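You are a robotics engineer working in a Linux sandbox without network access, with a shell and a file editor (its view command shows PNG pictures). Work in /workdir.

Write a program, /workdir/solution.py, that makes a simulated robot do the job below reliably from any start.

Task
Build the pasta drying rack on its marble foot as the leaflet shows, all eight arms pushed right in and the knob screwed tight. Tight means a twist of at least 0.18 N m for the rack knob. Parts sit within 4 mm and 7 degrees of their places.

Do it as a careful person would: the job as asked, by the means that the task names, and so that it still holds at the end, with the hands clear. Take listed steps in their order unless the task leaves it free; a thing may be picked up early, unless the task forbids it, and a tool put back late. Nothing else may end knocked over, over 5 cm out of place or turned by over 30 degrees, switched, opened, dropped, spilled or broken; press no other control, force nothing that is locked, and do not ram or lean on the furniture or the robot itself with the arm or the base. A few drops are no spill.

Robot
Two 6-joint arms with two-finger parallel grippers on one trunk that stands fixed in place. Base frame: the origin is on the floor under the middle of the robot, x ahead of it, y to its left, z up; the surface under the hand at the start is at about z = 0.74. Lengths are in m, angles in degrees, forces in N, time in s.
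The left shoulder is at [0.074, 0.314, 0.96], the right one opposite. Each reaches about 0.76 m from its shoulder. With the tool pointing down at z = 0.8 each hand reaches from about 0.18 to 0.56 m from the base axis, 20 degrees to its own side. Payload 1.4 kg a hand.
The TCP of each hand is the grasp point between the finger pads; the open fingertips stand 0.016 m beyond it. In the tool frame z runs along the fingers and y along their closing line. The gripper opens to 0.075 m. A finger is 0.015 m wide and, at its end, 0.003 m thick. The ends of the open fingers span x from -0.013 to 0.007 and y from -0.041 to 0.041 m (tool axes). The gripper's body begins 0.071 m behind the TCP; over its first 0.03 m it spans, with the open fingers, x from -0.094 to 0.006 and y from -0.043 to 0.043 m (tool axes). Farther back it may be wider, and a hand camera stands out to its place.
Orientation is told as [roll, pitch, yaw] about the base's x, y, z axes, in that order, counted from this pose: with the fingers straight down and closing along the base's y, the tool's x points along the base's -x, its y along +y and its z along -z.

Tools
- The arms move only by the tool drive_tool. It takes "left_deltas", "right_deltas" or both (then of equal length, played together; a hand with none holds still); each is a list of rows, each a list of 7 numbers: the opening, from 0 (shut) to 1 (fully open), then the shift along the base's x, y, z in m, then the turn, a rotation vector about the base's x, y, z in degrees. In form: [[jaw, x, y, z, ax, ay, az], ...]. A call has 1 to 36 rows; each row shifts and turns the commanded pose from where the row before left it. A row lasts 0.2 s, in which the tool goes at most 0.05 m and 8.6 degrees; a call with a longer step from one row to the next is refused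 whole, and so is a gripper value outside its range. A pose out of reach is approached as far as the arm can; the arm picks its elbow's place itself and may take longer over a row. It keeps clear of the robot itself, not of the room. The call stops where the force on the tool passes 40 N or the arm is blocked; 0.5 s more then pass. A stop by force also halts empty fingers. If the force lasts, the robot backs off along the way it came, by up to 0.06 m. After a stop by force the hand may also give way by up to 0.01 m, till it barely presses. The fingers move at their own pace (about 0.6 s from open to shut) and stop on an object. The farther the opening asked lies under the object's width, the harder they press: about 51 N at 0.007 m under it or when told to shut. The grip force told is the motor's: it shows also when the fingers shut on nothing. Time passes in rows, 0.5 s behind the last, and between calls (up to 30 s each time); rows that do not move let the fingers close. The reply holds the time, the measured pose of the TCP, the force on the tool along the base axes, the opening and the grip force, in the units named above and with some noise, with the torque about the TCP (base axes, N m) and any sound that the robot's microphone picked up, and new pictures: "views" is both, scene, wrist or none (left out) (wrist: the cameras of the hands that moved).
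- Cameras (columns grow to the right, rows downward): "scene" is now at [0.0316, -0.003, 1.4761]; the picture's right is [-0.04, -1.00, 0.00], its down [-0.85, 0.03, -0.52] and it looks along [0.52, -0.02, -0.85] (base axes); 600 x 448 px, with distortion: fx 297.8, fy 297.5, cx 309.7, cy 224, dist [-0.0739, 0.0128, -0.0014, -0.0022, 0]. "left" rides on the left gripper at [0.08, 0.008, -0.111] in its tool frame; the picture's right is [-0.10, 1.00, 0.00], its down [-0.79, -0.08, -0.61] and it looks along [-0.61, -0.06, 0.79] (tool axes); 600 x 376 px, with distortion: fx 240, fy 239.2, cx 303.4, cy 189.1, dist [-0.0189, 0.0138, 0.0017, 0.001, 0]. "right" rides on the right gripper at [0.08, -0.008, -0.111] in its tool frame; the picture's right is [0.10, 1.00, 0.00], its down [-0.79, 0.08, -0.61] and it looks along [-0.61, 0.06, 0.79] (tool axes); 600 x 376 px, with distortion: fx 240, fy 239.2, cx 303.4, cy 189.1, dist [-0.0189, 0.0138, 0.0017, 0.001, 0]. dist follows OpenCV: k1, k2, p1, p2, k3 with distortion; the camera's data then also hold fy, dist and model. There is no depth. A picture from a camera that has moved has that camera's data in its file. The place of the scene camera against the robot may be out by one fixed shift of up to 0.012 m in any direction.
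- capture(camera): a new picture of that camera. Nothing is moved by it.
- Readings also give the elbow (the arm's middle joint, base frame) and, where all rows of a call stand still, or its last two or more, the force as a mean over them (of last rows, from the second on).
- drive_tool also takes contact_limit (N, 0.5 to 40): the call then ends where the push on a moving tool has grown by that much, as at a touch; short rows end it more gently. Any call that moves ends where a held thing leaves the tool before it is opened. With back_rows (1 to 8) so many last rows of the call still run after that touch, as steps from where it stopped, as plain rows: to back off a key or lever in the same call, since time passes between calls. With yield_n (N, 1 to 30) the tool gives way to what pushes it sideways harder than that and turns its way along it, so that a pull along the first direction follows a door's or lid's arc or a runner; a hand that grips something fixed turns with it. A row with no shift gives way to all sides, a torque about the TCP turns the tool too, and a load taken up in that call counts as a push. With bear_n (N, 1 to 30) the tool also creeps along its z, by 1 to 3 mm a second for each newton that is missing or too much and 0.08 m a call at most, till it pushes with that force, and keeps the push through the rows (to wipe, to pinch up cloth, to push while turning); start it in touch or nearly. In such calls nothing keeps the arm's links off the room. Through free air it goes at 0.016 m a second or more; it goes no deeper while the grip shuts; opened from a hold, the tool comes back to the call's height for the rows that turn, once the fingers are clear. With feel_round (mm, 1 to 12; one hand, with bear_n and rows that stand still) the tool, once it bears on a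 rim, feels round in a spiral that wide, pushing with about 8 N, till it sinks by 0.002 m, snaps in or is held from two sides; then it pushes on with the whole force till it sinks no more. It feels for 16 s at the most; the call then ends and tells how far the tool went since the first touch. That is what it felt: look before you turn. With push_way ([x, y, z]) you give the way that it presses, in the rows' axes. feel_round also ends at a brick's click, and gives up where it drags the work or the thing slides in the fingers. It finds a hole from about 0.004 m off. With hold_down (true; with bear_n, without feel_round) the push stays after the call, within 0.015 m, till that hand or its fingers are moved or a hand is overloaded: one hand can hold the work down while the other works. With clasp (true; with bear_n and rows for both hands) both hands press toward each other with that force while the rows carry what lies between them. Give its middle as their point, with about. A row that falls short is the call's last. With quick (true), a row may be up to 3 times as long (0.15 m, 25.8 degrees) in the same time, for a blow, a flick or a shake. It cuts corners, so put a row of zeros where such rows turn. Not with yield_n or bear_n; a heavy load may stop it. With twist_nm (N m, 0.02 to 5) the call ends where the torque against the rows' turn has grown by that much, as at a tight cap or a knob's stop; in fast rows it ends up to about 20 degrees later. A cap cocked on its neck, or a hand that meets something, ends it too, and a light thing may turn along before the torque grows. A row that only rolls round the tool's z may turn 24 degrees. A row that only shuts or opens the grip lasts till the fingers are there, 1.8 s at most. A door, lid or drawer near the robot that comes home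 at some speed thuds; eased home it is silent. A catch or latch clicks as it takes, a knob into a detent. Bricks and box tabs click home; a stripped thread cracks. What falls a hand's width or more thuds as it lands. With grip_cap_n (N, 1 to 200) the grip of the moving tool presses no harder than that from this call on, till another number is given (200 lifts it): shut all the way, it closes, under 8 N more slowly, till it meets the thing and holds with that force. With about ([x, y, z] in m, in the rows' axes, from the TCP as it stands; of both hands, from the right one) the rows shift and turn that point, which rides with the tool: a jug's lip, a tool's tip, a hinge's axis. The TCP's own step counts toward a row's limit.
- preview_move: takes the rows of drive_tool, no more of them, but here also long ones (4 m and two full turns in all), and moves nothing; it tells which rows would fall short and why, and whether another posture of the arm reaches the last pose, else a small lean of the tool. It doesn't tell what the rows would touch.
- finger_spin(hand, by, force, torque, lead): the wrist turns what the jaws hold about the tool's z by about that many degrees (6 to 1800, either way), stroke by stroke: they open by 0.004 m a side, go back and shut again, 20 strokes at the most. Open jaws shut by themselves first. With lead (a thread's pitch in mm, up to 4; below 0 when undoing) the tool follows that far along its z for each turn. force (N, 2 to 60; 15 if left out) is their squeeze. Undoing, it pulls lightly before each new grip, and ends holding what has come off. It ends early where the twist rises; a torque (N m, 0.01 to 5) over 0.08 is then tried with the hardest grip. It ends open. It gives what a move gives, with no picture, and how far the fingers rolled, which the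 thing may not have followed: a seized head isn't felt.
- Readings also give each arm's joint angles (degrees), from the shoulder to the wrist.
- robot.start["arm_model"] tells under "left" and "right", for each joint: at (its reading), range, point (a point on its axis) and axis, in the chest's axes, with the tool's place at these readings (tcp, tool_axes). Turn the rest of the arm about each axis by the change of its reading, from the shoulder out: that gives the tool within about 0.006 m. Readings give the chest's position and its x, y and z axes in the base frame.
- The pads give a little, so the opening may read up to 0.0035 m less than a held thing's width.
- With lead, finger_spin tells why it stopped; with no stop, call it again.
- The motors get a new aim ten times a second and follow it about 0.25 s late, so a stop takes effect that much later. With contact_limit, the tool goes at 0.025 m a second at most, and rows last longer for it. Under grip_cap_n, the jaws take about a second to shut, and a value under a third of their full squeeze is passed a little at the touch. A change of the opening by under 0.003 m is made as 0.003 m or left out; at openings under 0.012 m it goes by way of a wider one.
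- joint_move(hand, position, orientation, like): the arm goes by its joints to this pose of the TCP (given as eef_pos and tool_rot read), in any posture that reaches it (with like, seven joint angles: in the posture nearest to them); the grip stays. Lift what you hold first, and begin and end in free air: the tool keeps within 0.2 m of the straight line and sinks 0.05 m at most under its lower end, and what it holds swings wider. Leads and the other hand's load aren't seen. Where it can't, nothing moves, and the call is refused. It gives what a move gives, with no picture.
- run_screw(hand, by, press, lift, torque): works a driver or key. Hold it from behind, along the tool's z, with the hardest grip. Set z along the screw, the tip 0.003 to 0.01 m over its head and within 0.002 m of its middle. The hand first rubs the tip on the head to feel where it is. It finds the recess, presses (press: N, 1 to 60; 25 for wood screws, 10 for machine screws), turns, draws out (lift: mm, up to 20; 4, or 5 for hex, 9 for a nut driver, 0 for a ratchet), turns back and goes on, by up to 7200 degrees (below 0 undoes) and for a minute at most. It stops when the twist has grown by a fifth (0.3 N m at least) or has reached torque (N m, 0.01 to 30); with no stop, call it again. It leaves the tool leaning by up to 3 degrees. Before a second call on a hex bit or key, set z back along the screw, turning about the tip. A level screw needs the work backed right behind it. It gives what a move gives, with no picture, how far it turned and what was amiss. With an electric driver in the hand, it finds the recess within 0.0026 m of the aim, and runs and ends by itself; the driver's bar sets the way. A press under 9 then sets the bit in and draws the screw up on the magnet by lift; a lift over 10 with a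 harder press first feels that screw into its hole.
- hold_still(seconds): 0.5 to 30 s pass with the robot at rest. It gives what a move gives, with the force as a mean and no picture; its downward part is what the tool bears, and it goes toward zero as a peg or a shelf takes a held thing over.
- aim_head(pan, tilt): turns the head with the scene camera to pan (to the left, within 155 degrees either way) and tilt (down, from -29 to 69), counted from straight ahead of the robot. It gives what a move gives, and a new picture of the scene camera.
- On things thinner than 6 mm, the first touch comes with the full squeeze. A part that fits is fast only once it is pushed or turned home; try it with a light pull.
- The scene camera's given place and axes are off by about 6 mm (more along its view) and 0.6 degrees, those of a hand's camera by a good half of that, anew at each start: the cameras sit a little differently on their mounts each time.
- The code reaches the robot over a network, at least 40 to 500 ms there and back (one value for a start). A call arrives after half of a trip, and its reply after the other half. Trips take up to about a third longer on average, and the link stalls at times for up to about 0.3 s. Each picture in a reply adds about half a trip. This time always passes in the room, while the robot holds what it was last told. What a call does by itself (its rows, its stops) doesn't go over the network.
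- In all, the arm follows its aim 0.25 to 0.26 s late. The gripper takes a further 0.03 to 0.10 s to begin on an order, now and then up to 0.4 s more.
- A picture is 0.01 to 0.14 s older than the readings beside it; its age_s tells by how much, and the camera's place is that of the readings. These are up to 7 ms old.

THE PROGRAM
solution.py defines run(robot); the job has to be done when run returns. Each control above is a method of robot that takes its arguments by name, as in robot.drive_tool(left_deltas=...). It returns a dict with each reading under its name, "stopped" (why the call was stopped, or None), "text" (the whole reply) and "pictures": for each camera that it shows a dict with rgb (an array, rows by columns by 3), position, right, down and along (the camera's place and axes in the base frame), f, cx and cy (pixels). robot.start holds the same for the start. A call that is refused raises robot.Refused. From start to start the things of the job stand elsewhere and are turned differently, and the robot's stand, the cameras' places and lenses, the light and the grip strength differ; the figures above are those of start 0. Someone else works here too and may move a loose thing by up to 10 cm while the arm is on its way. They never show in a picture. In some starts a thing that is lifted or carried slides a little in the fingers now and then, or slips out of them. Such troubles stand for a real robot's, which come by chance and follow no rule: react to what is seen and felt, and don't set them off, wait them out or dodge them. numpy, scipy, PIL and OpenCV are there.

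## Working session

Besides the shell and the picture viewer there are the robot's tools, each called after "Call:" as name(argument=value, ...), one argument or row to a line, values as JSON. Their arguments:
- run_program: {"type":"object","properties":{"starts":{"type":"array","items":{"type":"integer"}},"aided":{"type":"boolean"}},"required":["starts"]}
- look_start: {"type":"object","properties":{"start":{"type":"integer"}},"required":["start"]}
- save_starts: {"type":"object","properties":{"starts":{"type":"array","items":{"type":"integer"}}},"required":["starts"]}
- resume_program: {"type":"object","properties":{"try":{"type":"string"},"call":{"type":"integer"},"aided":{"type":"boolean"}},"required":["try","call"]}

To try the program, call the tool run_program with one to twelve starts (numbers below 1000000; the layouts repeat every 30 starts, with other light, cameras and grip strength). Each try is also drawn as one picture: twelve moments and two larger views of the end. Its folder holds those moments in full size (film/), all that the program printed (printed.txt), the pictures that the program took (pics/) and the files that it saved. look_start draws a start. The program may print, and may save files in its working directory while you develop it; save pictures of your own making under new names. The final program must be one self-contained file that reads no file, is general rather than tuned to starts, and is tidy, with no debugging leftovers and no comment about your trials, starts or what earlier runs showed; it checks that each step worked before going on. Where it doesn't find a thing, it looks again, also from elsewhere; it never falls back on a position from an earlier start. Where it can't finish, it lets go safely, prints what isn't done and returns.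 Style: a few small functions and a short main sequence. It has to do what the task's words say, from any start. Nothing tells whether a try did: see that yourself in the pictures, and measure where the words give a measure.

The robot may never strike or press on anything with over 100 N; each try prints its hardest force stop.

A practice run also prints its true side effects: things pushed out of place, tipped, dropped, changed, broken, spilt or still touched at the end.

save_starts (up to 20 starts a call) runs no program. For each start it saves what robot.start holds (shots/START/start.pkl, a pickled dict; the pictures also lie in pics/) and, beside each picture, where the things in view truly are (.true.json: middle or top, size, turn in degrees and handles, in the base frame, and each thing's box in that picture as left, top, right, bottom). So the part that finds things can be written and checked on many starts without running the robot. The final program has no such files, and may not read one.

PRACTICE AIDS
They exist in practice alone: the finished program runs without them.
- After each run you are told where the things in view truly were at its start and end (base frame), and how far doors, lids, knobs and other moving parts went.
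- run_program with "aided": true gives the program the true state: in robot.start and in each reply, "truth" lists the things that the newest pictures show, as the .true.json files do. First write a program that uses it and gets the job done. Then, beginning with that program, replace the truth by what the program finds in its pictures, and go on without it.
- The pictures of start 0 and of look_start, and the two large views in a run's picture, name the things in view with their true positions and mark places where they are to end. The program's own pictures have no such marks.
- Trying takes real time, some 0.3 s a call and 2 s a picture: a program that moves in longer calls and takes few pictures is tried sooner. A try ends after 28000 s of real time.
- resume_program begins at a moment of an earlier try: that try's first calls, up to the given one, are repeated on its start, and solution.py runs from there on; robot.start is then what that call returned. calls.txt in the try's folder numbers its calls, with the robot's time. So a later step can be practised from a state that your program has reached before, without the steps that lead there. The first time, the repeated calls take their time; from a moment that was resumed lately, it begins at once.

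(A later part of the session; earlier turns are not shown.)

```bash
cd /workdir && cat src/b_vision.py src/c_parts.py src/e_belief.py
```

```text
# ---------------------------------------------------------------- pictures


def blur(image, sigma):
    return cv2.GaussianBlur(image, (0, 0), sigma)


def ramp(values, low, high):
    return np.clip((values - low) / (high - low), 0, 1)


def sample(image, pixels, how=cv2.INTER_LINEAR):
    grid = pixels.reshape(len(pixels), -1, 2).astype(np.float32)
    found = cv2.remap(image, grid, None, how, borderMode=cv2.BORDER_REPLICATE)
    return found.reshape(pixels.shape[:-1] + image.shape[2:])


class Picture:
    """A camera's picture, with maps of its materials. The green table gives the white balance."""

    def __init__(self, data, grey=None):
        axes = np.array([data["right"], data["down"], data["along"]]).T
        self.pose = frame(data["position"], Rotation.from_matrix(axes).as_matrix())
        self.focal = np.array([data["f"], data.get("fy", data["f"])], float)
        self.centre = np.array([data["cx"], data["cy"]], float) - 0.5
        self.dist = np.array(data.get("dist", np.zeros(5)), float)
        self.rgb = np.asarray(data["rgb"]).astype(np.float32)
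        self.size = np.array(self.rgb.shape[1::-1])
        self.light = self.rgb.mean(2)
        logs = np.log(blur(self.rgb, 0.7) + 12)
        tint = logs[..., :2] - logs[..., 1:]
        self.grey = self.white_balance(tint, grey)
        self.red, self.yellow = np.moveaxis(tint - self.grey, 2, 0)
        self.red = self.red + 0.13 * ramp(self.rgb[..., 0], 232, 248) * ramp(self.yellow, 0.06, 0.11)
        self.wood = ramp(self.red + self.yellow, 0.12, 0.27) * ramp(self.red, -0.01, 0.04)
        self.table = ramp(self.red - 0.3 * self.yellow, -0.045, -0.105) * ramp(self.light, 15, 35)
        plain = (1 - self.wood) * (1 - self.table)
        dark = ramp(self.red - self.yellow, -0.06, 0.03)
        self.woods = self.wood * (1 - dark), self.wood * dark
        self.paper = plain * ramp(self.light, 120, 160)
        self.materials = {WOOD: self.wood, STONE: (1 - self.table) * ramp(self.light, 25, 55)}
        self.detail = np.dstack([0.17 * np.sqrt(self.light + 6), self.red, 0.7 * self.yellow])
        self.slopes = {}

    def white_balance(self, tint, known):
        lit = tint[::3, ::3][self.light[::3, ::3] > 70]
        limit = np.percentile(lit[:, 0], 20) if known is None else known[0] - 0.08
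        table = lit[lit[:, 0] < limit]
        if known is not None and len(table) < 2500:
            return known
        return (np.median(table, 0) + [0.13, -0.05]).astype(np.float32)

    def pixels(self, points):
        """Where points given in the camera's frame appear."""
        flat = np.clip(points[..., :2] / np.maximum(points[..., 2:], 1e-3), -1.8, 1.8)
        x, y = flat[..., 0], flat[..., 1]
        k1, k2, p1, p2, k3 = self.dist
        r2 = x * x + y * y
        radial = 1 + r2 * (k1 + r2 * (k2 + r2 * k3))
        bent = np.stack([x * radial + 2 * p1 * x * y + p2 * (r2 + 2 * x * x),
                         y * radial + 2 * p2 * x * y + p1 * (r2 + 2 * y * y)], -1)
        return bent * self.focal + self.centre

    def rays(self, pixels):
        """Directions, in the camera's frame, in which pixels look."""
        pixels = np.atleast_2d(np.asarray(pixels, float))
        rays = np.c_[(pixels - self.centre) / self.focal, np.ones(len(pixels))]
        for _ in range(12):
            rays[:, :2] += (pixels - self.pixels(rays)) / self.focal
        return rays

    def inside(self, pixels, margin=3):
        return np.all((pixels > margin) & (pixels < self.size - 1 - margin), -1)

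    def silhouette(self, clouds):
        """The pixels that the convex hulls of these clouds of points (camera's frame) cover."""
        image = np.zeros(self.light.shape, np.uint8)
        for points in clouds:
            if points[:, 2].min() > 0.02:
                cv2.fillConvexPoly(image, cv2.convexHull((self.pixels(points) * 16).astype(np.int32)), 1, shift=4)
        return image > 0

    def slope(self, material, scale):
        """Gradient of a material's map, and the strength of edges by direction, at a scale in pixels."""
        if (material, scale) not in self.slopes:
            image = blur(self.materials.get(material, 0 * self.wood), scale) * 2.5 * scale
            gy, gx = np.gradient(image)
            if scale not in self.slopes:
                dy, dx = np.gradient(blur(self.detail, 0.8), axis=(0, 1))
                tensor = np.dstack([(dx * dx).sum(2), (dx * dy).sum(2), (dy * dy).sum(2)])
                tensor /= tensor[..., :1] + tensor[..., 2:] + 0.04 ** 2
                self.slopes[scale] = blur(tensor, scale) * (0.6 + 0.4 * scale)
            self.slopes[material, scale] = np.dstack([gx, gy])
        return self.slopes[material, scale], self.slopes[scale]


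# ---------------------------------------------------------------- fitting shapes to pictures


def hidden(points, solids):
    """Which points (camera's frame) lie behind one of the convex solids."""
    behind = np.zeros(len(points), bool)
    for planes in solids:
        near = planes[:, 3] + 0.0004
        far = points @ planes[:, :3].T + near
        cross = far / np.where(far == near, 1e-9, far - near)
        enter = np.where((far > 0) & (near <= 0), cross, 0).max(1, initial=0)
        leave = np.where((far <= 0) & (near > 0), cross, 1).min(1, initial=1)
        behind |= (enter < leave) & ~((far > 0) & (near > 0)).any(1)
    return behind


def masked(points, balls):
    """Which points (camera's frame) lie in or behind one of the balls."""
    depth = np.linalg.norm(points, axis=1, keepdims=True)
    along = points / depth @ balls[:, :3].T
    nearest = np.clip(along, 0, depth)
    return ((balls[:, :3] ** 2).sum(1) - 2 * nearest * along + nearest ** 2 < balls[:, 3] ** 2).any(1)


class View:
    """A picture, with the solids and balls (camera's frame) that may hide a thing in it."""

    def __init__(self, picture, solids=(), balls=np.zeros((0, 4))):
        self.picture, self.solids, self.balls = picture, list(solids), balls


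class Outline:
    """The edge points of a shape that a view should show, and how steps along root's columns move them."""

    def __init__(self, view, shape, pose, root, spacing=2.5):
        picture, shape = view.picture, shape.at(pose)
        points = shape.edges[:, :3]
        facing = [(shape.edges[:, k:k + 3] * points).sum(1) < 0 for k in (6, 9)]
        border = facing[0] ^ facing[1]
        pixels = picture.pixels(points)
        seen = np.where(shape.edges[:, 12] > 0, border, facing[0] | facing[1]) & (points[:, 2] > 0.02)
        index = np.flatnonzero(seen & picture.inside(pixels))
        along = picture.pixels(points[index] + 1e-4 * shape.edges[index, 3:6]) - pixels[index]
        cells = np.c_[pixels[index] // spacing, np.arctan2(along[:, 1], along[:, 0]) % np.pi // 0.8, border[index]]
        kept = np.unique(cells @ [1e6, 1e2, 10, 1], return_index=True)[1]
        kept = kept[~masked(points[index[kept]], view.balls)]
        kept = kept[~hidden(points[index[kept]], shape.solids + view.solids)]
        edges, points = shape.edges[index[kept]], points[index[kept]]
        self.picture, self.pixels, self.border = picture, pixels[index[kept]], border[index[kept]]
        self.material = edges[:, 13].astype(int)
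        outward = picture.pixels(points + 1e-4 * (edges[:, 6:9] + edges[:, 9:12])) - self.pixels
        self.normals = unit(along[kept])[:, ::-1] * [1, -1]
        self.normals *= np.where((outward * self.normals).sum(1) < 0, -1, 1)[:, None]
        moves = root[:3].T[:, None] + np.cross(np.radians(root[3:]).T[:, None], points - pose[:3, 3])
        self.motion = np.moveaxis(picture.pixels(points + 0.01 * moves) - self.pixels, 0, 2) / 0.01
        self.rates = np.einsum("ij,ijk->ik", self.normals, self.motion)

    def __len__(self):
        return len(self.pixels)

    def match(self, steps, scale):
        """How well the outline, moved by each of the steps, lies on the picture's edges."""
        score = np.zeros(len(steps))
        for material in np.unique(self.material):
            own = self.material == material
            nx, ny = self.normals[own].T
            pixels = self.pixels[own] + np.moveaxis(self.motion[own] @ steps.T, 2, 0)
            slope, tensor = (sample(image, pixels) for image in self.picture.slope(material, scale))
            contrast = -(slope[..., 0] * nx + slope[..., 1] * ny) * self.border[own]
            edge = tensor[..., 0] * (nx * nx - 0.3) + 2 * tensor[..., 1] * nx * ny + tensor[..., 2] * (ny * ny - 0.3)
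            score += (contrast + 0.6 * edge).sum(1)
        return score / len(self)

    def offsets(self, reach):
        """For each point: how far off the most fitting edge lies, how sure that is, and its drop in brightness."""
        picture, run = self.picture, np.arange(-reach - 2, reach + 2.1, 0.5)
        line = self.pixels[:, None] + run[:, None] * self.normals[:, None]
        side = (self.normals[:, ::-1] * [1, -1])[:, None]
        profile = sum(sample(picture.detail, line + k * side, cv2.INTER_CUBIC) for k in (-1, 0, 1)) / 3
        strength = np.linalg.norm(profile[:, 5:-3] - profile[:, 3:-5], axis=2)
        merit = strength / (strength + 0.1) * np.exp(-0.7 * (run[4:-4] / reach) ** 2)
        for material in np.intersect1d(self.material, list(picture.materials)):
            own = (self.material == material) & self.border
            if own.any():
                share = sample(picture.materials[material], line[own])
                merit[own] *= (0.25 + 0.75 * share[:, :-8]) * (1 - 0.35 * share[:, 8:])
        peak = (strength[:, 1:-1] >= strength[:, :-2]) & (strength[:, 1:-1] > strength[:, 2:])
        best = (merit[:, 1:-1] * peak).argmax(1)
        rows = np.arange(len(best))
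        a, b, c = (strength[rows, best + k] for k in range(3))
        offset = run[5:-5][best] + 0.25 * np.clip((a - c) / np.minimum(a - 2 * b + c, -1e-6), -1, 1)
        inner, outer = profile[rows, best + 1, 0] ** 2, profile[rows, best + 9, 0] ** 2
        return offset, ramp(b, 0.015, 0.09) * peak[rows, best], (inner - outer) / (inner + outer)


class Fit:
    """Lays a shape onto a view, from an expected pose (camera's frame) that may be off by root @ x, x of unit spread.

    Gives x, its covariance, the pose, and the share of the outline that lies on edges."""

    GLARE = 0.84  # pixels by which the bright side of an edge spreads

    def __init__(self, view, shape, pose, root):
        self.view, self.shape, self.expected, self.root = view, shape, pose, root
        self.x, self.covariance, self.quality, self.count = np.zeros(6), np.eye(6), 0.0, 0
        self.search()
        for reach in (4, 3, 2, 2):
            self.settle(reach)

    @property
    def pose(self):
        return nudged(self.expected, self.root @ self.x)

    def outline(self, spacing):
        return Outline(self.view, self.shape, self.pose, self.root, spacing * self.shape.spacing)

    def search(self):
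        """Coarse alignment: narrow a cloud of guesses down to where the outline lies on edges."""
        random, cloud = np.random.default_rng(0), np.eye(len(self.x))
        for _ in range(14):
            outline = self.outline(4)
            play = np.sqrt(((outline.rates @ cloud) ** 2).sum() / max(len(outline), 1))
            if play < 0.8:
                return
            scale = min((1, 1.5, 2.5, 4, 6, 9), key=lambda s: abs(s - 0.4 * play))
            steps = random.standard_normal((700, len(self.x))) @ cloud.T
            score = outline.match(steps, scale) - 0.004 * ((self.x + steps) ** 2).sum(1)
            best = steps[np.argsort(-score)[:45]]
            self.x = self.x + best.mean(0)
            cloud = np.linalg.cholesky(np.cov(best.T) + 0.08 * cloud @ cloud.T + 1e-9 * np.eye(len(self.x)))

    def settle(self, reach):
        """Robust least squares, allowing for glare, a swollen outline, a shifted picture and a wrong size."""
        outline = self.outline(2.5)
        self.quality, self.count = 0.0, len(outline)
        if self.count < 6:
            return
        offset, sure, drop = outline.offsets(reach)
        offset -= self.GLARE * drop
        growth = ((outline.pixels - outline.pixels.mean(0)) * outline.normals).sum(1)
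        rates = np.c_[outline.rates, 0.25 * drop, 0.2 * outline.border, 0.2 * outline.normals,
                      self.shape.size_doubt * growth]
        before, step = np.r_[self.x, np.zeros(5)], np.zeros(11)
        for _ in range(6):
            weight = sure / (1 + ((offset - rates @ step) / (0.25 * reach)) ** 2) ** 2 / (0.5 + self.count / 150)
            covariance = np.linalg.inv((rates.T * weight) @ rates + np.eye(11))
            step = covariance @ (rates.T @ (weight * offset) - before)
        self.x, self.covariance = self.x + step[:6], covariance[:6, :6]
        self.quality = (sure * (np.abs(offset - rates @ step) < 0.8)).sum() / max(self.count, 20)
# ---------------------------------------------------------------- the parts of the rack (m)

TABLE, BOARD_TOP = 0.74, 0.748
PLATE_TOP, SOCKET_FLOOR, BLOCK_TOP = 0.024, 0.025, 0.052
TENON, SHOULDER, SPINDLE_TOP, POST_TOP = 0.0285, 0.1625, 0.262, 0.283
HUB_FACE, ARM_END, HOLE_DEPTH = 0.030, 0.080, 0.018
THREAD_PITCH = 0.00125
ALONG_X = frame(rotation=turn(Y * 90))


def hub_shape(hole_angle):
    shape = loft(8, [(-0.015, 0.0602), (0.015, 0.0602)]) + opening(4, 0.0149, frame(Z * 0.015))
    for k in range(4):
        shape += opening(16, 0.013, standing(0, 0, 0, hole_angle + 90 * k) @ frame(X * HUB_FACE) @ ALONG_X)
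    return shape


FOOT = (loft(4, [(0, 0.15), (PLATE_TOP, 0.15)], STONE, 0.004, 0.0022)
        + loft(4, [(PLATE_TOP, 0.056), (BLOCK_TOP, 0.056)]) + opening(4, 0.021, frame(Z * BLOCK_TOP)))
POST = (loft(4, [(0, 0.0164), (0.003, 0.02), (TENON, 0.02)])
        + loft(4, [(TENON, 0.028), (SHOULDER, 0.028)], bevel=0.0009)
        + loft(4, [(SHOULDER, 0.014), (SPINDLE_TOP - 0.004, 0.014), (SPINDLE_TOP, 0.0094)])
        + loft(16, [(SPINDLE_TOP, 0.008), (POST_TOP, 0.008)]))
POST.size_doubt = 0.02
LIGHT_HUB, DARK_HUB = hub_shape(0), hub_shape(45)
SPACER = loft(32, [(-0.02, 0.034), (0.02, 0.034)]) + opening(24, 0.0205, frame(Z * 0.02))
WASHER = loft(32, [(-0.004, 0.044), (0.004, 0.044)]) + opening(12, 0.0092, frame(Z * 0.004))
KNOB = (loft(24, [(-0.015, 0.0336), (0.002, 0.0336), (0.008, 0.0305), (0.0125, 0.021), (0.015, 0.007)])
        + opening(12, 0.0088, frame(Z * -0.015, TOOL_DOWN)))
DOWEL = loft(24, [(-ARM_END, 0.009), (0.0015 - ARM_END, 0.012), (ARM_END - 0.0015, 0.012), (ARM_END, 0.009)],
             step=0.003).at(ALONG_X)
FREE_END = DOWEL.only(lambda points: points[:, 0] < 0.016 - ARM_END)
FREE_END.spacing = 0.4


class Kind:
    """A kind of part: its shape and hue, the (pose, yaws) in which it rests, and those that only a fall gives."""

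    def __init__(self, shape, rests, falls=(), spread=(6, 6, 5, 4, 4, 5), count=1, dark=False, turns=1, level=0,
                 ends=()):
        self.shape, self.rests, self.falls, self.count, self.dark = shape, rests, list(falls), count, dark
        self.spread = np.divide(spread, [1000, 1000, 1000, 1, 1, 1])
        self.turns, self.level, self.ends = turns, level, ends

    def fallen(self):
        """The same kind after a fall, which may leave it askew, toppled or on top of something."""
        kind = copy(self)
        kind.rests = self.rests + self.falls + [(frame(Z * 0.02) @ rest, yaws) for rest, yaws in self.rests]
        kind.spread, kind.turns = self.spread * [1, 1, 1.3, 2, 2, 1.6], 6 if self.falls else self.turns
        return kind


def upright(height, *yaws):
    return frame(Z * (0.745 + height / 2)), yaws or (0,)


def on_side(width, yaws, middle=0.0, spin=0):
    return frame(Z * (0.745 + width / 2)) @ ALONG_X @ standing(0, 0, -middle, spin), yaws


HUB_RESTS = [upright(0.03, *range(0, 90, 15))], [on_side(0.06, range(-60, 120, 20), spin=spin) for spin in (0, 45)]
KINDS = {
    "marble foot": Kind(FOOT, [(frame(Z * TABLE), range(0, 90, 10))], spread=(7, 7, 5, 0.7, 0.7, 6), turns=4,
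                        level=0.785),
    "rack post": Kind(POST, [on_side(0.045, range(0, 360, 5), 0.12)], spread=(8, 8, 7, 2, 2, 2.5), turns=2),
    "light hub": Kind(LIGHT_HUB, *HUB_RESTS, turns=6),
    "dark hub": Kind(DARK_HUB, *HUB_RESTS, dark=True, turns=6),
    "wooden spacer": Kind(SPACER, [upright(0.04)], [on_side(0.034, range(-60, 120, 30))]),
    "wooden washer": Kind(WASHER, [upright(0.02)], [(frame(Z * 0.758, turn(Y * 40)), range(0, 360, 60))]),
    "rack knob": Kind(KNOB, [upright(0.03)], [on_side(0.034, range(0, 360, 45)), (frame(Z * 0.76, TOOL_DOWN), [0])],
                      dark=True),
    "rack arm": Kind(DOWEL, [(frame(Z * 0.758), range(0, 180, 4))], spread=(6, 6, 6, 2, 2, 2), count=8,
                     ends=np.outer((1, -1), np.linspace(0.092, 0.14, 9))[..., None] * X)}
# ---------------------------------------------------------------- what is known about arms, cameras and parts


def spreads(shift, tilt):
    """Six spreads from those of a shift (mm) and a turn (degrees), each one number or three."""
    return np.r_[np.ones(3) * shift / 1000, np.ones(3) * tilt]


ON_TABLE = spreads(np.array([1.5, 1.5, 0.3]), np.array([0.1, 0.1, 1.0]))


class Belief:
    """All the small unknown errors, with their joint covariance: a Kalman filter."""

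    def __init__(self):
        self.mean, self.covariance = np.zeros(0), np.zeros((0, 0))

    def add(self, spread):
        slots = np.arange(len(spread)) + len(self.mean)
        self.mean, self.covariance = np.pad(self.mean, (0, len(slots))), np.pad(self.covariance, (0, len(slots)))
        self.blur(slots, spread)
        return slots

    def blur(self, slots, spread, keep=1.0):
        """Keeps only that share of what is known about the slots, and adds doubt."""
        self.mean[slots] *= keep
        self.covariance[slots] *= keep
        self.covariance[:, slots] *= keep
        self.covariance[slots, slots] += np.square(spread)

    def doubt(self, pose_of, slots):
        """The root of a pose's covariance, and how the errors follow a step along its columns."""
        pose, rates = pose_of(), np.zeros((6, len(self.mean)))
        for slot in slots:
            self.mean[slot] += 1e-5
            rates[:, slot] = step_between(pose, pose_of()) / 1e-5
            self.mean[slot] -= 1e-5
        root = np.linalg.cholesky(rates @ self.covariance @ rates.T + np.diag(spreads(0.15, 0.1) ** 2))
        return root, np.linalg.solve(root, rates @ self.covariance).T

    def learn(self, gain, fit):
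        self.mean += gain @ fit.x
        self.covariance -= gain @ (np.eye(6) - fit.covariance) @ gain.T


class Body:
    """Something that rests on or is held by another body (or the room), at a pose known only roughly."""

    def __init__(self, belief, name, shape=None):
        self.belief, self.name, self.shape = belief, name, shape
        self.own = belief.add(np.zeros(6))
        self.holder = self.pivot = self.rest = self.slack = None

    def place(self, holder, pose, spread, about=None):
        """The spread is in the holder's axes, about the body's origin or the given point of the holder."""
        local = pose if holder is None else inv(holder.pose) @ pose
        self.holder, self.pivot = holder, frame(local[:3, 3] if about is None else about)
        self.rest, self.slack = inv(self.pivot) @ local, spread
        self.jostle()

    def jostle(self):
        """Forgets where it is within the slack of its place."""
        self.belief.blur(self.own, self.slack, keep=0)

    def loosen(self, spread):
        self.belief.blur(self.own, spread)

    @property
    def pose(self):
        local = nudged(self.pivot, self.belief.mean[self.own]) @ self.rest
        return local if self.holder is None else self.holder.pose @ local

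    @property
    def position(self):
        return self.pose[:3, 3]

    @property
    def offset(self):
        """How far it is from where it was placed, in its holder's axes."""
        return self.belief.mean[self.own][:3]

    @property
    def slots(self):
        return set(self.own) | (set() if self.holder is None else self.holder.slots)

    def rides_on(self, other):
        return self is other or (isinstance(self.holder, Body) and self.holder.rides_on(other)) or self.holder is other


class Arm:
    """An arm as read and as it truly stands: its joints are offset and sag, and some play is left over."""

    PLAY = spreads(1.6, 0.35)

    def __init__(self, belief, name, start):
        self.belief, self.name, self.side = belief, name, 1 if name == "left" else -1
        self.flaws = belief.add(np.r_[np.full(6, 1.5), 0.3, 0.4, 1.0, 1.0, spreads(3, 0.3)])
        self.play = belief.add(self.PLAY)
        self.slots = set(self.flaws) | set(self.play)
        self.read, self.jaw, self.load, self.width, self.taken_at = None, 1.0, None, 0.0, None
        self.take_readings(start)
        self.camera = Body(belief, name)
        self.camera.place(self, Picture(start["pictures"][name]).pose, spreads(2.5, 0.3))

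    def take_readings(self, reply):
        self.gap = reply[self.name + "_finger_gap"]
        rotation = Rotation.from_euler("xyz", reply[self.name + "_tool_rot"], degrees=True).as_matrix()
        read = frame(reply[self.name + "_eef_pos"], rotation @ TOOL_DOWN)
        if self.read is not None:
            step = step_between(self.read, read)
            keep = np.exp(-np.linalg.norm(step[:3]) / 0.25 - np.linalg.norm(step[3:]) / 70)
            self.belief.blur(self.play, self.PLAY * np.sqrt(1 - keep ** 2), keep)
        self.read, self.effects = read, self.flaw_effects(read)

    def flaw_effects(self, read):
        """How each flaw shifts and turns the tool at this reading."""
        _, points, axes = linkage(joints_for(read, self.side)[0], self.side)
        joints = np.vstack([np.cross(np.radians(axes), read[:3, 3] - points).T, axes.T])
        weights = np.array([1.2, 1.0, 0.4, 0.4, 1.0])[:, None] * -9.8 * Z
        centres = np.array([points[1:3].mean(0), points[2:4].mean(0), *points[3:5], carry(read, (-0.044, 0, -0.1))])
        loads = [axes[j] @ np.cross(centres[k:] - points[j], weights[k:]).sum(0)
                 for j, k in ((1, 0), (2, 1), (3, 3), (4, 4))]
        stand = np.eye(6)
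        stand[:3, 3:] = np.cross(np.radians(np.eye(3)), read[:3, 3] - points[0]).T
        return np.c_[joints, joints[:, 1:5] * loads, stand]

    def unsettle(self, share):
        """Allows for more play than usual."""
        self.belief.blur(self.play, share * self.PLAY)

    def error(self, effects):
        return effects @ self.belief.mean[self.flaws] + self.belief.mean[self.play]

    @property
    def pose(self):
        return nudged(self.read, self.error(self.effects))

    def reading_for(self, pose):
        read = pose
        for _ in range(3):
            read = nudged(pose, -self.error(self.flaw_effects(read)))
        return read

    def balls(self):
        hand = moved(hand_balls(self.gap, self.side), self.pose)
        return np.vstack([hand, link_balls(joints_for(self.pose, self.side)[0], self.side)])
```

```bash
cd /workdir && cat src/g_cell.py
```

```text
# ---------------------------------------------------------------- the robot at its table


class Trouble(Exception):
    """A step did not work out."""


class OutOfReach(Trouble):
    """An arm cannot get to where it should."""


class Lost(Trouble):
    """A part is not where it was thought to be."""

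    def __init__(self, part):
        super().__init__(f"the {part.name} is not where it was")
        self.part = part


def tool_at(position, head, pitch, roll=0.0):
    """A tool pose: fingers tilted by pitch from straight down toward the heading, then rolled about themselves."""
    return frame(position, turn(Z * head) @ turn(Y * -pitch) @ TOOL_DOWN @ turn(Z * roll))


def shifted(pose, shift):
    return frame(pose[:3, 3] + shift, pose[:3, :3])


def swung(pose, centre, angle):
    """The pose turned about the upright through a point."""
    return frame(centre, turn(Z * angle)) @ frame(-np.asarray(centre)) @ pose


def span(stops):
    """The length of a way through these postures, in degrees."""
    return np.abs(np.diff(stops, axis=0) * [1.5, 1.5, 1.5, 1, 1, 0.7]).max(1, initial=0).sum()


def short_way(first, last, free):
    """Postures that lead from the first to the last by free stretches, found by growing ways from both ends."""
    if free(first, last):
        return [first, last]
    random, trees, found = np.random.default_rng(0), ([[first]], [[last]]), []
    for attempt in range(700):
        stop = first + (last - first) * random.random() + random.normal(0, min(6 + attempt / 8, 30), 6)
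        stop, links = np.clip(stop, JOINT_RANGE[:, 0] + 6, JOINT_RANGE[:, 1] - 6), []
        for ways in trees:
            way = min(ways, key=lambda way: span(way) + 1.5 * span([way[-1], stop]))
            if free(way[-1], stop):
                links.append(way + [stop])
                ways.append(links[-1])
        if len(links) == 2:
            found.append(links[0] + links[1][-2::-1])
            if len(found) >= 8 or attempt > 200:
                break
    return min(found, key=span, default=None)


class Cell:
    """The robot's arms and cameras, and the parts found so far."""

    def __init__(self, robot):
        self.robot, self.belief = robot, Belief()
        self.left, self.right = self.arms = [Arm(self.belief, name, robot.start) for name in ("left", "right")]
        self.head = Body(self.belief, "scene")
        self.parts, self.rack, self.right_in, self.greys, self.awkward = [], {}, set(), {}, [0 * Z]
        self.kinds, self.table, self.site, self.tight = dict(KINDS), None, None, False
        self.random, self.setbacks = np.random.default_rng(0), 0
        for name, data in robot.start["pictures"].items():
            self.greys[name] = Picture(data).grey

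    def on(self, holder):
        return [part for part in self.parts if part.rides_on(holder)]

    def loose(self, name=None):
        """The parts that lie about, the nearest first."""
        return sorted((part for part in self.parts if part.holder is None and name in (None, part.name)),
                      key=lambda part: part.position[0])

    def forget(self, part):
        gone = self.on(part)
        self.parts = [other for other in self.parts if other not in gone]
        self.rack = {name: other for name, other in self.rack.items() if other not in gone}

    def mislay(self, part):
        """Forgets a part that has fallen, and seeks its kind in more poses from now on."""
        self.forget(part)
        self.kinds[part.name] = KINDS[part.name].fallen()

    def other(self, arm):
        return self.left if arm is self.right else self.right

    def call(self, control, **arguments):
        try:
            reply = getattr(self.robot, control)(**arguments)
        except self.robot.Refused as refusal:
            raise Trouble(f"{control} was refused: {refusal}") from None
        for arm in self.arms:
            if arm.name + "_eef_pos" in reply:
                arm.take_readings(reply)
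        for arm in self.arms:
            if arm.load and arm.gap < arm.width - 0.005:
                part, arm.load = arm.load, None
                self.mislay(part)
                raise Lost(part)
        return reply

    # ------------------------------------------------------------ seeing

    def picture(self, camera):
        picture = Picture(self.call("capture", camera=camera.name)["pictures"][camera.name], self.greys[camera.name])
        self.greys[camera.name] = picture.grey
        return picture

    def view(self, camera, picture, without=None):
        back = inv(camera.pose)
        solids = [planes @ inv(back @ part.pose) for part in self.parts if part is not without
                  for planes in part.shape.solids]
        balls = moved(np.vstack([arm.balls() for arm in self.arms]), back) + [0, 0, 0, 0.001]
        return View(picture, solids, balls[balls[:, 2] > 2.2 * balls[:, 3]])

    def measure(self, camera, picture, part, shape=None):
        """Learns from a part's outline. True if it is there, False if it is not, None if it is out of sight."""
        def relative():
            return inv(camera.pose) @ part.pose
        root, gain = self.belief.doubt(relative, part.slots ^ camera.slots)
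        fit = Fit(self.view(camera, picture, part), shape or part.shape, relative(), root)
        self.fit = fit
        if fit.count < 14:
            return None
        slippery = part.shape is DOWEL and part.holder is None  # its long edges fit even when it is far off along them
        if fit.quality < (0.74 - 0.04 * self.setbacks if slippery else 0.42) or np.linalg.norm(fit.x) > 6:
            return False
        self.belief.learn(gain, fit)
        return True

    def missing(self):
        """How many parts of each kind are not accounted for."""
        counts = {name: kind.count - sum(part.name == name for part in self.parts) for name, kind in KINDS.items()}
        return {name: count for name, count in counts.items() if count}

    def covered(self, camera, picture):
        """The pixels whose wood belongs to known parts."""
        whole = picture.silhouette([corners for part in self.parts
                                    for corners in part.shape.at(inv(camera.pose) @ part.pose).corners])
        return whole | band(whole, 0, 1.5)

    def survey(self):
        """Turns the head to the table, and finds the table and the parts on it."""
        reply = self.call("aim_head", pan=-8, tilt=56)
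        picture = Picture(reply["pictures"]["scene"], self.greys["scene"])
        self.head.place(None, picture.pose, spreads(7, 0.6))
        self.table = table_top(picture, picture.pose)
        self.search(self.head, picture)

    def take_stock(self, camera, doubted=None):
        """Measures the loose parts in view and seeks missing ones. A doubted part is sought anew unless plain."""
        picture = self.picture(camera)
        for part in sorted(self.loose(), key=lambda part: part.shape is not FOOT):
            kind = self.kinds[part.name]
            ambiguous = part.name.endswith("hub") or (kind is not KINDS[part.name] and kind.falls)
            if part is doubted and (ambiguous or not self.measure(camera, picture, part)):
                self.forget(part)
            elif part is not doubted:
                self.measure(camera, picture, part)
        self.search(camera, picture)

    def search(self, camera, picture):
        """Looks for missing parts in a picture, and adds them, the plainest first."""
        where = self.table & (camera is self.head or np.linalg.norm(GRID - camera.position[:2], axis=2) < 0.45)
        for least in (1.55, 1.25):
            view, covered = self.view(camera, picture), self.covered(camera, picture)
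            fits = [(name, fit) for name, count in self.missing().items()
                    for fit in sightings(self.kinds[name], view, camera.pose, covered, where, count + 3)]
            while fits:
                merits = [merit(KINDS[name], picture, fit, covered) for name, fit in fits]
                name, fit = fits[np.argmax(merits)]
                if max(merits) < least:
                    break
                self.add(name, camera.pose @ fit.pose)
                L('found', name, '%.2f' % max(merits), vs_truth(self.parts[-1]))
                self.measure(camera, picture, self.parts[-1])
                fits = [pair for pair, value in zip(fits, merits)
                        if value >= least and pair[0] in self.missing() and pair[1] is not fit]
                covered = self.covered(camera, picture)

    def add(self, name, pose):
        part = Body(self.belief, name, KINDS[name].shape)
        if name == "marble foot":
            level = standing(*pose[:2, 3], TABLE, bearing(pose[:3, 0]))
            part.place(None, level, 6 * ON_TABLE * [1, 1, 0.2, 0.2, 0.2, 1])
        else:
            part.place(None, pose, 1.3 * self.kinds[name].spread)
        self.parts.append(part)

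    def look(self, camera, *parts):
        picture = self.picture(camera)
        return [self.measure(camera, picture, part) for part in parts]

    def confirm(self, cameras, part, *others):
        """Makes sure that at least one of the cameras sees a part where it should be."""
        for _ in range(2):
            if any([self.look(camera, *others, part)[-1] for camera in cameras]):
                return
            part.loosen(0.5 * part.slack)
            for camera in cameras:
                camera.holder.unsettle(2)
        raise Lost(part)

    # ------------------------------------------------------------ room to move

    def clearance_test(self, arm, ignore=(), gap=None, floor=BOARD_TOP):
        """A function telling how near the arm, with what it holds, comes to anything at a tool pose."""
        held = self.on(arm)
        points = np.vstack([np.zeros((0, 3))] + [carry(inv(arm.pose) @ part.pose, part.shape.edges[::7, :3])
                                                 for part in held if part not in ignore])
        solids = [planes @ inv(part.pose) for part in self.parts if part not in held and part not in ignore
                  for planes in part.shape.solids] + [STAND, np.array([[0, 0, 1, -floor]])]
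        starts, planes = np.cumsum([0] + [len(s) for s in solids[:-1]]), np.vstack(solids)
        others = np.vstack([self.other(arm).balls() + [0, 0, 0, 0.01], column_balls(-arm.side)])
        hand = np.vstack([hand_balls(arm.gap if gap is None else gap, arm.side), np.c_[points, np.zeros(len(points))]])

        def clearance(pose):
            ends = moved(hand, pose)
            balls = np.vstack([ends, link_balls(joints_for(pose, arm.side)[0], arm.side)])
            apart = np.maximum.reduceat(balls[:, :3] @ planes[:, :3].T + planes[:, 3], starts, 1).min(1) - balls[:, 3]
            return min(apart.min(), room_between(balls, others), room_between(ends, column_balls(arm.side)))
        return clearance

    def route(self, arm, goal):
        """Tool poses to the goal along straight stretches of joint travel that keep clear of everything."""
        clearance = self.clearance_test(arm)
        ends = [(pose[:3, 3], clearance(pose) - 0.003) for pose in (arm.pose, goal)]
        farthest = max(0.72, arm.pose[0, 3] + 0.02, goal[0, 3] + 0.02)

        def stretch(a, b):
            return (linkage(joints, arm.side)[0] for joints in np.linspace(a, b, int(span([a, b]) / 4) + 2)[1:])

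        def free(a, b):
            return all(pose[0, 3] < farthest and clearance(pose) > min(
                0.022, *(room + 0.15 * np.linalg.norm(pose[:3, 3] - end) for end, room in ends))
                for pose in stretch(a, b))

        stops = short_way(*(joints_for(pose, arm.side)[0] for pose in (arm.pose, goal)), free)
        if stops is None:
            raise OutOfReach(f"no free way for the {arm.name} arm")
        return [pose for a, b in zip(stops, stops[1:]) for pose in stretch(a, b)]

    # ------------------------------------------------------------ moving

    def rows(self, arm, poses, pace):
        rows, read = [], arm.read
        for pose in poses:
            step = step_between(read, read := arm.reading_for(pose))
            count = max(1, int(np.ceil(max(np.linalg.norm(step[:3]), np.linalg.norm(step[3:]) / 180) / pace)))
            rows += [[arm.jaw, *(step / count).tolist()]] * count
        return rows

    def drive(self, arm, poses, pace=0.04, **options):
        """Takes the tool through the poses, by at most pace (m) a row. Gives the reason if it was stopped."""
        rows = self.rows(arm, poses, pace) + [[arm.jaw, 0, 0, 0, 0, 0, 0]] * 2
        for first in range(0, len(rows), 36):
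            reply = self.call("drive_tool", **{arm.name + "_deltas": rows[first:first + 36]}, **options)
            if reply["stopped"] or "out of reach" in reply["text"]:
                return reply["stopped"] or "out of reach"
        return None

    def travel(self, arm, goal):
        stopped = self.drive(arm, self.route(arm, goal))
        if stopped:
            raise Trouble(f"the {arm.name} arm was stopped: {stopped}")

    def stay(self, arm, seconds, **options):
        rows = [[arm.jaw, 0, 0, 0, 0, 0, 0]] * int(np.clip(seconds / 0.2, 1, 36))
        return self.call("drive_tool", **{arm.name + "_deltas": rows}, **options)

    def set_jaw(self, arm, gap, **options):
        arm.jaw = gap / FULL_GAP
        self.stay(arm, 0, **options)

    def park(self, arm):
        aside = tool_at((0.19, 0.56 * arm.side, 0.99), 50 * arm.side, 15)
        if np.linalg.norm(step_between(arm.pose, aside)[:3]) > 0.03:
            self.travel(arm, aside)
```

```bash
cd /workdir && cat src/h_hand.py; cat src/a_geom.py | grep -A2 "^def \|^[A-Z]" | head -150
```

```text
# ---------------------------------------------------------------- finding, taking and bringing things

IN_HAND = spreads(np.array([1.2, 0.3, 1.2]), np.array([0.4, 1.5, 0.4]))
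SLIDE = spreads(np.array([2.0, 0.0, 2.0]), np.array([0.0, 3.0, 0.0]))
LOOKOUTS = ((0.35, -0.45), (0.62, -0.4), (0.66, -0.1), (0.33, -0.12), (0.35, 0.3), (0.62, 0.35), (0.66, 0.05))


def bearing_from(arm, point):
    return bearing(point - shoulder(arm.side))


def yaw_of(part):
    return bearing(part.pose[:3, 0])


def hand_heading(pose):
    return bearing(pose[:3, 2] - pose[:3, 0])


def behind(pose, distance):
    return pose @ frame(-Z * distance)


def spare(arm, pose):
    return joints_for(arm.reading_for(pose), arm.side)[1]


def tool_for(arm, part, pose):
    """Where the tool must be for the part that it holds to be at that pose."""
    return pose @ inv(part.pose) @ arm.pose


def cheapest(cell, arm, options, ignore=(), gap=None, floor=BOARD_TOP, margin=0.002):
    """Of (cost, poses, choice) options, the choice whose poses are all in reach and have room, at least cost."""
    clearance, best = cell.clearance_test(arm, ignore, gap, floor), (np.inf, None)
    options = [(cost + cell.random.random() * 8 * cell.setbacks, poses, choice) for cost, poses, choice in options]
    for cost, poses, choice in sorted(options, key=lambda option: option[0]):
        if cost >= best[0]:
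            break
        if min(joints_for(pose, arm.side)[1] for pose in poses) > -8:
            reach = min(spare(arm, pose) for pose in poses)
            room = min(clearance(pose) for pose in poses) if reach > 2 else -1
            if room > -0.008:
                cost += 3 * max(0, 12 - reach) + 1e4 * max(0, margin - room) + 500 * max(0, margin + 0.012 - room)
                best = min(best, (cost, choice), key=lambda pair: pair[0])
    if best[1] is None:
        raise OutOfReach(f"the {arm.name} arm has no way to reach there")
    return best[1]


def glide(cell, arm, *poses, pace=0.015):
    stopped = cell.drive(arm, poses, pace)
    if stopped:
        raise Trouble(f"the {arm.name} arm was stopped: {stopped}")


def settle(cell, arm, goal, within=0.001):
    """Creeps to a goal, since the soft joints leave the tool a little off its command."""
    for share in (1.0, 0.7, 0.5, 0.5):
        miss = step_between(arm.pose, goal)
        if np.linalg.norm(miss[:3]) < within and np.linalg.norm(miss[3:]) < 700 * within:
            return
        glide(cell, arm, nudged(arm.pose, share * miss))


def watch(cell, arm, point, head, pitch, distance=0.14):
    """Puts an idle hand where its camera sees the point from about that direction."""
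    options = []
    swings, tilts = (0, -15, 15, -30, 30, -45, 45, -70, 70), (0, -10, 10, -20, 20, 30)
    for swing, tilt, far in product(swings, tilts, (0, 0.03, 0.06)):
        facing = behind(tool_at(point, head + swing, pitch + tilt), distance + far)
        for aside in (0, -30, 30):
            pose = swung(facing, carry(facing, HAND_CAMERA), aside)
            options.append((abs(swing) + abs(tilt) + 400 * far + abs(aside) / 2, [pose], pose))
    arm.jaw = 1.0
    cell.travel(arm, cheapest(cell, arm, options, gap=FULL_GAP, margin=0.025))


def look_round(cell):
    """Has the cameras search the table for missing parts, from one place after another."""
    yield
    for arm in cell.arms:
        cell.park(arm)
    cell.take_stock(cell.head)
    yield
    for x, y in LOOKOUTS:
        arm, spot = cell.left if y > 0 else cell.right, np.array([x, y, TABLE])
        if arm.load is None:
            with suppress(OutOfReach):
                watch(cell, arm, spot, bearing_from(arm, spot), 25, 0.2)
                cell.take_stock(arm.camera)
                yield


def find(cell, arm, name):
    """A loose part of that name, just seen from close by. Those that gave trouble come last."""
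    for _ in look_round(cell):
        for part in sorted(cell.loose(name), key=lambda part: sum(cdist([part.position], cell.awkward)[0] < 0.02))[:3]:
            middle = carry(part.pose, part.shape.edges[:, :3].mean(0))
            try:
                watch(cell, arm, middle, bearing_from(arm, middle), 25, 0.22 if part.shape in (FOOT, POST) else 0.13)
            except OutOfReach:
                cell.forget(part)
                continue
            known = [other for other in cell.loose(name) if other is not part]
            cell.take_stock(arm.camera, part)
            new = [found for found in cell.loose(name) if found not in known]
            found = min(new, key=lambda found: np.linalg.norm(found.position - part.position), default=None)
            if found and np.linalg.norm(found.position - part.position) < 0.2:
                cell.awkward.append(found.position)
                return found
    cell.kinds[name] = KINDS[name].fallen()
    raise Trouble(f"the {name} was not found")


def short_of(pose, distance, steep):
    """A pose on the way in: along the fingers, or more from above."""
    return shifted(pose, distance * unit(steep * Z - pose[:3, 2]))


def close_in(cell, arm, part, grip, gap, steep=0):
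    """Brings the open fingers around a part, looking on the way."""
    arm.jaw = gap / FULL_GAP
    cell.travel(arm, short_of(part.pose @ grip, 0.08, steep))
    for distance in (0.04, 0.003):
        cell.confirm([arm.camera], part)
        glide(cell, arm, short_of(part.pose @ grip, distance, steep))
    settle(cell, arm, part.pose @ grip, 0.0015)


def shut_on(cell, arm, part, grip, width):
    """Shuts the fingers on a part, which they centre and square between them."""
    off = step_between(np.eye(4), inv(arm.pose) @ part.pose @ grip) * [1, 0, 1, 0, 1, 0]
    cell.set_jaw(arm, 0.0)
    if abs(arm.gap - width) > 0.004:
        cell.set_jaw(arm, min(width + 0.015, FULL_GAP))
        raise Lost(part)
    part.place(arm, arm.pose @ nudged(np.eye(4), off) @ inv(grip), IN_HAND, about=(0, 0, 0))
    arm.load, arm.width = part, width


def pick_up(cell, arm, part, grips, width, gap):
    """Lifts a part by the best of its (cost, tool pose) grips, and looks how it sits in the fingers."""
    floor = np.clip(part.shape.at(part.pose).edges[:, 2].min(), TABLE, BOARD_TOP)
    options = [(cost + 4 * steep, [short_of(pose, back, steep) for back in (0, 0.02, 0.045, 0.08)],
                (inv(part.pose) @ pose, steep)) for cost, pose in grips for steep in (0, 2)]
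    grip, steep = cheapest(cell, arm, options, [part], gap, floor)
    close_in(cell, arm, part, grip, gap, steep)
    shut_on(cell, arm, part, grip, width)
    arm.taken_at = arm.pose
    cell.drive(arm, [shifted(arm.pose, Z * 0.025), short_of(shifted(arm.pose, Z * 0.04), 0.03, steep)], 0.012)
    picture = cell.picture(arm.camera)
    if cell.measure(arm.camera, picture, part) is False:
        part.loosen(5 * SLIDE)
        cell.measure(arm.camera, picture, part)


def put_down(cell, arm, pose):
    """Lets go of the part in a hand, with the tool at that pose."""
    part = arm.load
    cell.travel(arm, shifted(pose, Z * 0.04))
    glide(cell, arm, shifted(pose, Z * 0.001), pace=0.008)
    release(cell, arm, None, part.pose, KINDS[part.name].spread, min(arm.width + 0.016, FULL_GAP))
    glide(cell, arm, behind(arm.pose, 0.06))


def handy_places(cell, arm, picture, pitch):
    """Options for laying the held part on bare table in easy reach, its top pointing away from the arm."""
    bare, held = cv2.erode(picture.table, np.ones((11, 11))), inv(arm.pose) @ arm.load.pose
    for far, swing, aside in product(np.arange(0.3, 0.56, 0.03), range(-60, 61, 6), range(-90, 91, 30)):
        pose = tool_at(shoulder(arm.side) + far * heading(swing), swing + aside, pitch)
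        points = carry(pose @ held, arm.load.shape.edges[::9, :3])
        pose = shifted(pose, Z * (TABLE + 0.004 - points[:, 2].min()))
        free = sample(bare, picture.pixels(carry(inv(cell.head.pose), points * [1, 1, 0] + Z * TABLE))).mean()
        askew = abs(wrap(bearing((pose @ held)[:3, 2]) - swing)) if arm.load.shape is POST else abs(aside)
        cost = 400 * (1 - free) + 200 * abs(far - 0.37) + askew / 6
        yield cost, [pose, shifted(pose, Z * 0.04), behind(pose, 0.06)], pose


def rearrange(cell, arm, part, width, gap):
    """Moves a part that lies badly to a handier place. A toppled ring is tipped toward upright on the way."""
    cell.park(arm)
    picture = cell.picture(cell.head)
    middle, axis = carry(part.pose, Z * 0.11 * (part.shape is POST)), part.pose[:3, 0 if part.shape is DOWEL else 2]
    heads = bearing(axis) + np.array([0, 180]) if abs(axis[2]) < 0.8 else yaw_of(part) + np.arange(0, 360, 45)
    grips = [(pitch + 2000 * up + 50 * (heading(head) @ axis < -0.6), tool_at(middle + Z * up, head, pitch))
             for head, pitch, up in product(heads, (-12, 0, 12, 25, 40, 50), (0.003, 0.007, 0.011))]
    pick_up(cell, arm, part, grips, width, gap)
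    fingers = arm.taken_at[:3, 2]
    pitch = np.degrees(np.arcsin(fingers @ heading(hand_heading(arm.taken_at))))
    toppled = part.shape not in (POST, DOWEL) and axis[2] < 0.8
    places = handy_places(cell, arm, picture, 52 if toppled else pitch)
    put_down(cell, arm, cheapest(cell, arm, places, [part], floor=TABLE))
    cell.mislay(part)


def take(cell, arm, name, grips_of, width, gap):
    """Finds and picks up a part of that name, unless the hand holds it already."""
    if arm.load is None:
        part = find(cell, arm, name)
        try:
            pick_up(cell, arm, part, grips_of(cell, part), width, gap)
        except OutOfReach:
            if cell.setbacks:
                rearrange(cell, arm, part, width, gap)
            raise
    return arm.load


class Sides:
    """Takes the left hand's camera to one side of a point after the other, for a view in depth."""

    def __init__(self, cell, point, *heads):
        self.cell, self.point, self.heads = cell, point, heads

    def __iter__(self):
        self.heads = self.heads[::-1]
        for head in self.heads:
            watch(self.cell, self.cell.left, self.point, head, 40)
            L('side', round(head), round(bearing(self.point - self.cell.left.camera.position)))
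            yield self.cell.left.camera


def hold_in_view(cell, cameras, part):
    """Measures the rack and a carried part, which may have slid in the fingers. The first camera must see it."""
    for slide in (1, 4, 7):
        part.loosen(slide * SLIDE)
        seen = np.array([cell.look(camera, *cell.rack.values(), part) for camera in cameras]) == 1
        if not seen[:, :-1].any():
            raise Lost(cell.rack["marble foot"])
        if seen[0, -1]:
            return
        part.holder.unsettle(1)
    raise Lost(part)


class Fitting:
    """A held part and its seat on a base. It goes in along a way; its tip meets the base `mouth` short of the seat."""

    def __init__(self, arm, base, seat, mouth, way=-Z, tip=0 * Z):
        self.arm, self.part, self.base, self.seat = arm, arm.load, base, seat
        self.mouth, self.way, self.tip, self.aim = mouth, way, tip, np.zeros(3)

    def tool(self, short, aside=0):
        """The tool's pose when the part is that far short of its seat."""
        return tool_for(self.arm, self.part, self.base.pose @ self.seat @ frame(self.aim + aside - self.way * short))

    def miss(self):
        """How far the tip is short of its seat, and how far it is off its way."""
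        tip = carry(inv(self.base.pose @ self.seat) @ self.part.pose, self.tip) - self.tip - self.aim
        return -tip @ self.way, np.linalg.norm(np.cross(tip, self.way))


def line_up(cell, fitting, cameras, within):
    """Brings a part to its seat's mouth. The steps all go one way, so the joints' friction doesn't put it aside."""
    arm = fitting.arm
    fitting.aim = np.cross(fitting.way, cell.random.normal(0, 0.0003 * min(cell.setbacks, 3), 3))
    for _ in range(3):
        for ahead, looks in ((0.019, False), (0.012, True), (0.007, False), (0.003, True)):
            glide(cell, arm, fitting.tool(fitting.mouth + ahead))
            if looks:
                hold_in_view(cell, cameras, fitting.part)
        L('line up', mm(fitting.miss()), mm(step_between(arm.pose, fitting.tool(fitting.mouth + ahead))))
        if fitting.miss()[1] < within:
            return
    if fitting.miss()[1] > within + 0.001:
        raise Trouble(f"the {fitting.part.name} could not be lined up")


def lead_in(cell, fitting, eye, short, slack, sway=0.0):
    """Moves a part from the mouth until it is that far short of its seat, swaying in a growing spiral so that it
    doesn't jam. Backs out the way it came if it is seen to lag by more than the slack, or anything else is amiss."""
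    arm = fitting.arm
    spiral = [fitting.tool(short + (1 - share) * (fitting.mouth - 0.002 - short),
                           turn(fitting.way * 1080 * share) @ Y * sway * share)
              for share in np.linspace(0, 1, 25 if sway else 1)]
    try:
        glide(cell, arm, spiral[0], pace=0.003)
        glide(cell, arm, *spiral[1:], fitting.tool(short), pace=0.003)
        shaken(cell, arm)
        hold_in_view(cell, [eye], fitting.part)
        L('to go', short, mm(fitting.miss()))
        if fitting.miss()[0] > short + slack:
            raise Trouble(f"the {fitting.part.name} caught on the way in")
    except Trouble:
        if arm.load:
            cell.drive(arm, [fitting.tool(fitting.mouth + 0.02)], 0.008)
        shaken(cell, arm)
        raise


def shaken(cell, arm):
    """Allows for what a touch does to the rack, whose parts have play, and to the arm."""
    arm.unsettle(0.5)
    for part in cell.rack.values():
        part.loosen(0.5 * part.slack)


def release(cell, arm, holder, pose, spread, gap, about=None):
    """Opens the fingers, and notes where the part should come to rest."""
    arm.load.place(holder, pose, spread, about)
    arm.load = None
    cell.set_jaw(arm, gap)


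def draw_back(cell, arm, back, up):
    glide(cell, arm, shifted(arm.pose, up * Z - back * heading(hand_heading(arm.pose))))
X, Y, Z = np.eye(3)
TOOL_DOWN = np.diag([-1.0, 1.0, -1.0])


def unit(v):
    v = np.asarray(v, float)
    return v / np.maximum(np.linalg.norm(v, axis=-1, keepdims=True), 1e-12)
--
def turn(vector):
    """Rotation matrix of a rotation vector in degrees."""
    return cv2.Rodrigues(np.radians(np.asarray(vector, float)))[0]
--
def turn_of(matrix):
    return Rotation.from_matrix(matrix[:3, :3]).as_rotvec(degrees=True)

--
def frame(position=(0, 0, 0), rotation=None):
    pose = np.eye(4)
    pose[:3, 3] = position
--
def standing(x, y, z, yaw):
    return frame((x, y, z), turn(Z * yaw))

--
def inv(pose):
    return frame(-pose[:3, :3].T @ pose[:3, 3], pose[:3, :3].T)

--
def carry(pose, points):
    return np.asarray(points) @ pose[:3, :3].T + pose[:3, 3]

--
def nudged(pose, step):
    """The pose shifted by step[:3] and turned about its origin by step[3:], in the outer axes."""
    return frame(pose[:3, 3] + step[:3], turn(step[3:]) @ pose[:3, :3])
--
def step_between(a, b):
    return np.r_[b[:3, 3] - a[:3, 3], turn_of(b[:3, :3] @ a[:3, :3].T)]

--
def bearing(vector):
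    return float(np.degrees(np.arctan2(vector[1], vector[0])))

--
def heading(angle):
    return turn(Z * angle) @ X

--
def wrap(angle, period=360.0):
    return (angle + period / 2) % period - period / 2

--
WOOD, STONE, BORE = range(3)


def ring(sides, width, bevel=0.0):
    """Corners of a regular polygon, given its width across flats; a bevel cuts its corners off."""
    angle = (np.arange(sides) + 0.5) * 2 * np.pi / sides
--
def edge_rows(a, b, face, other, rounded, material, step):
    count = max(1, round(np.linalg.norm(b - a) / step))
    points = a + np.outer((np.arange(count) + 0.5) / count, b - a)
--
def hull_planes(points):
    return np.unique(ConvexHull(points).equations.round(6), axis=0)

--
def loft(sides, levels, material=WOOD, step=0.002, bevel=0.0):
    """A convex body along z, from (height, width) levels. Blunt edges show only in its outline."""
    rings = [ring(sides, width, bevel) + Z * z for z, width in levels]
--
def opening(sides, width, pose, step=0.002):
    """The rim of a hole in the face whose outward normal is the pose's z."""
    corners = ring(sides, width)
```

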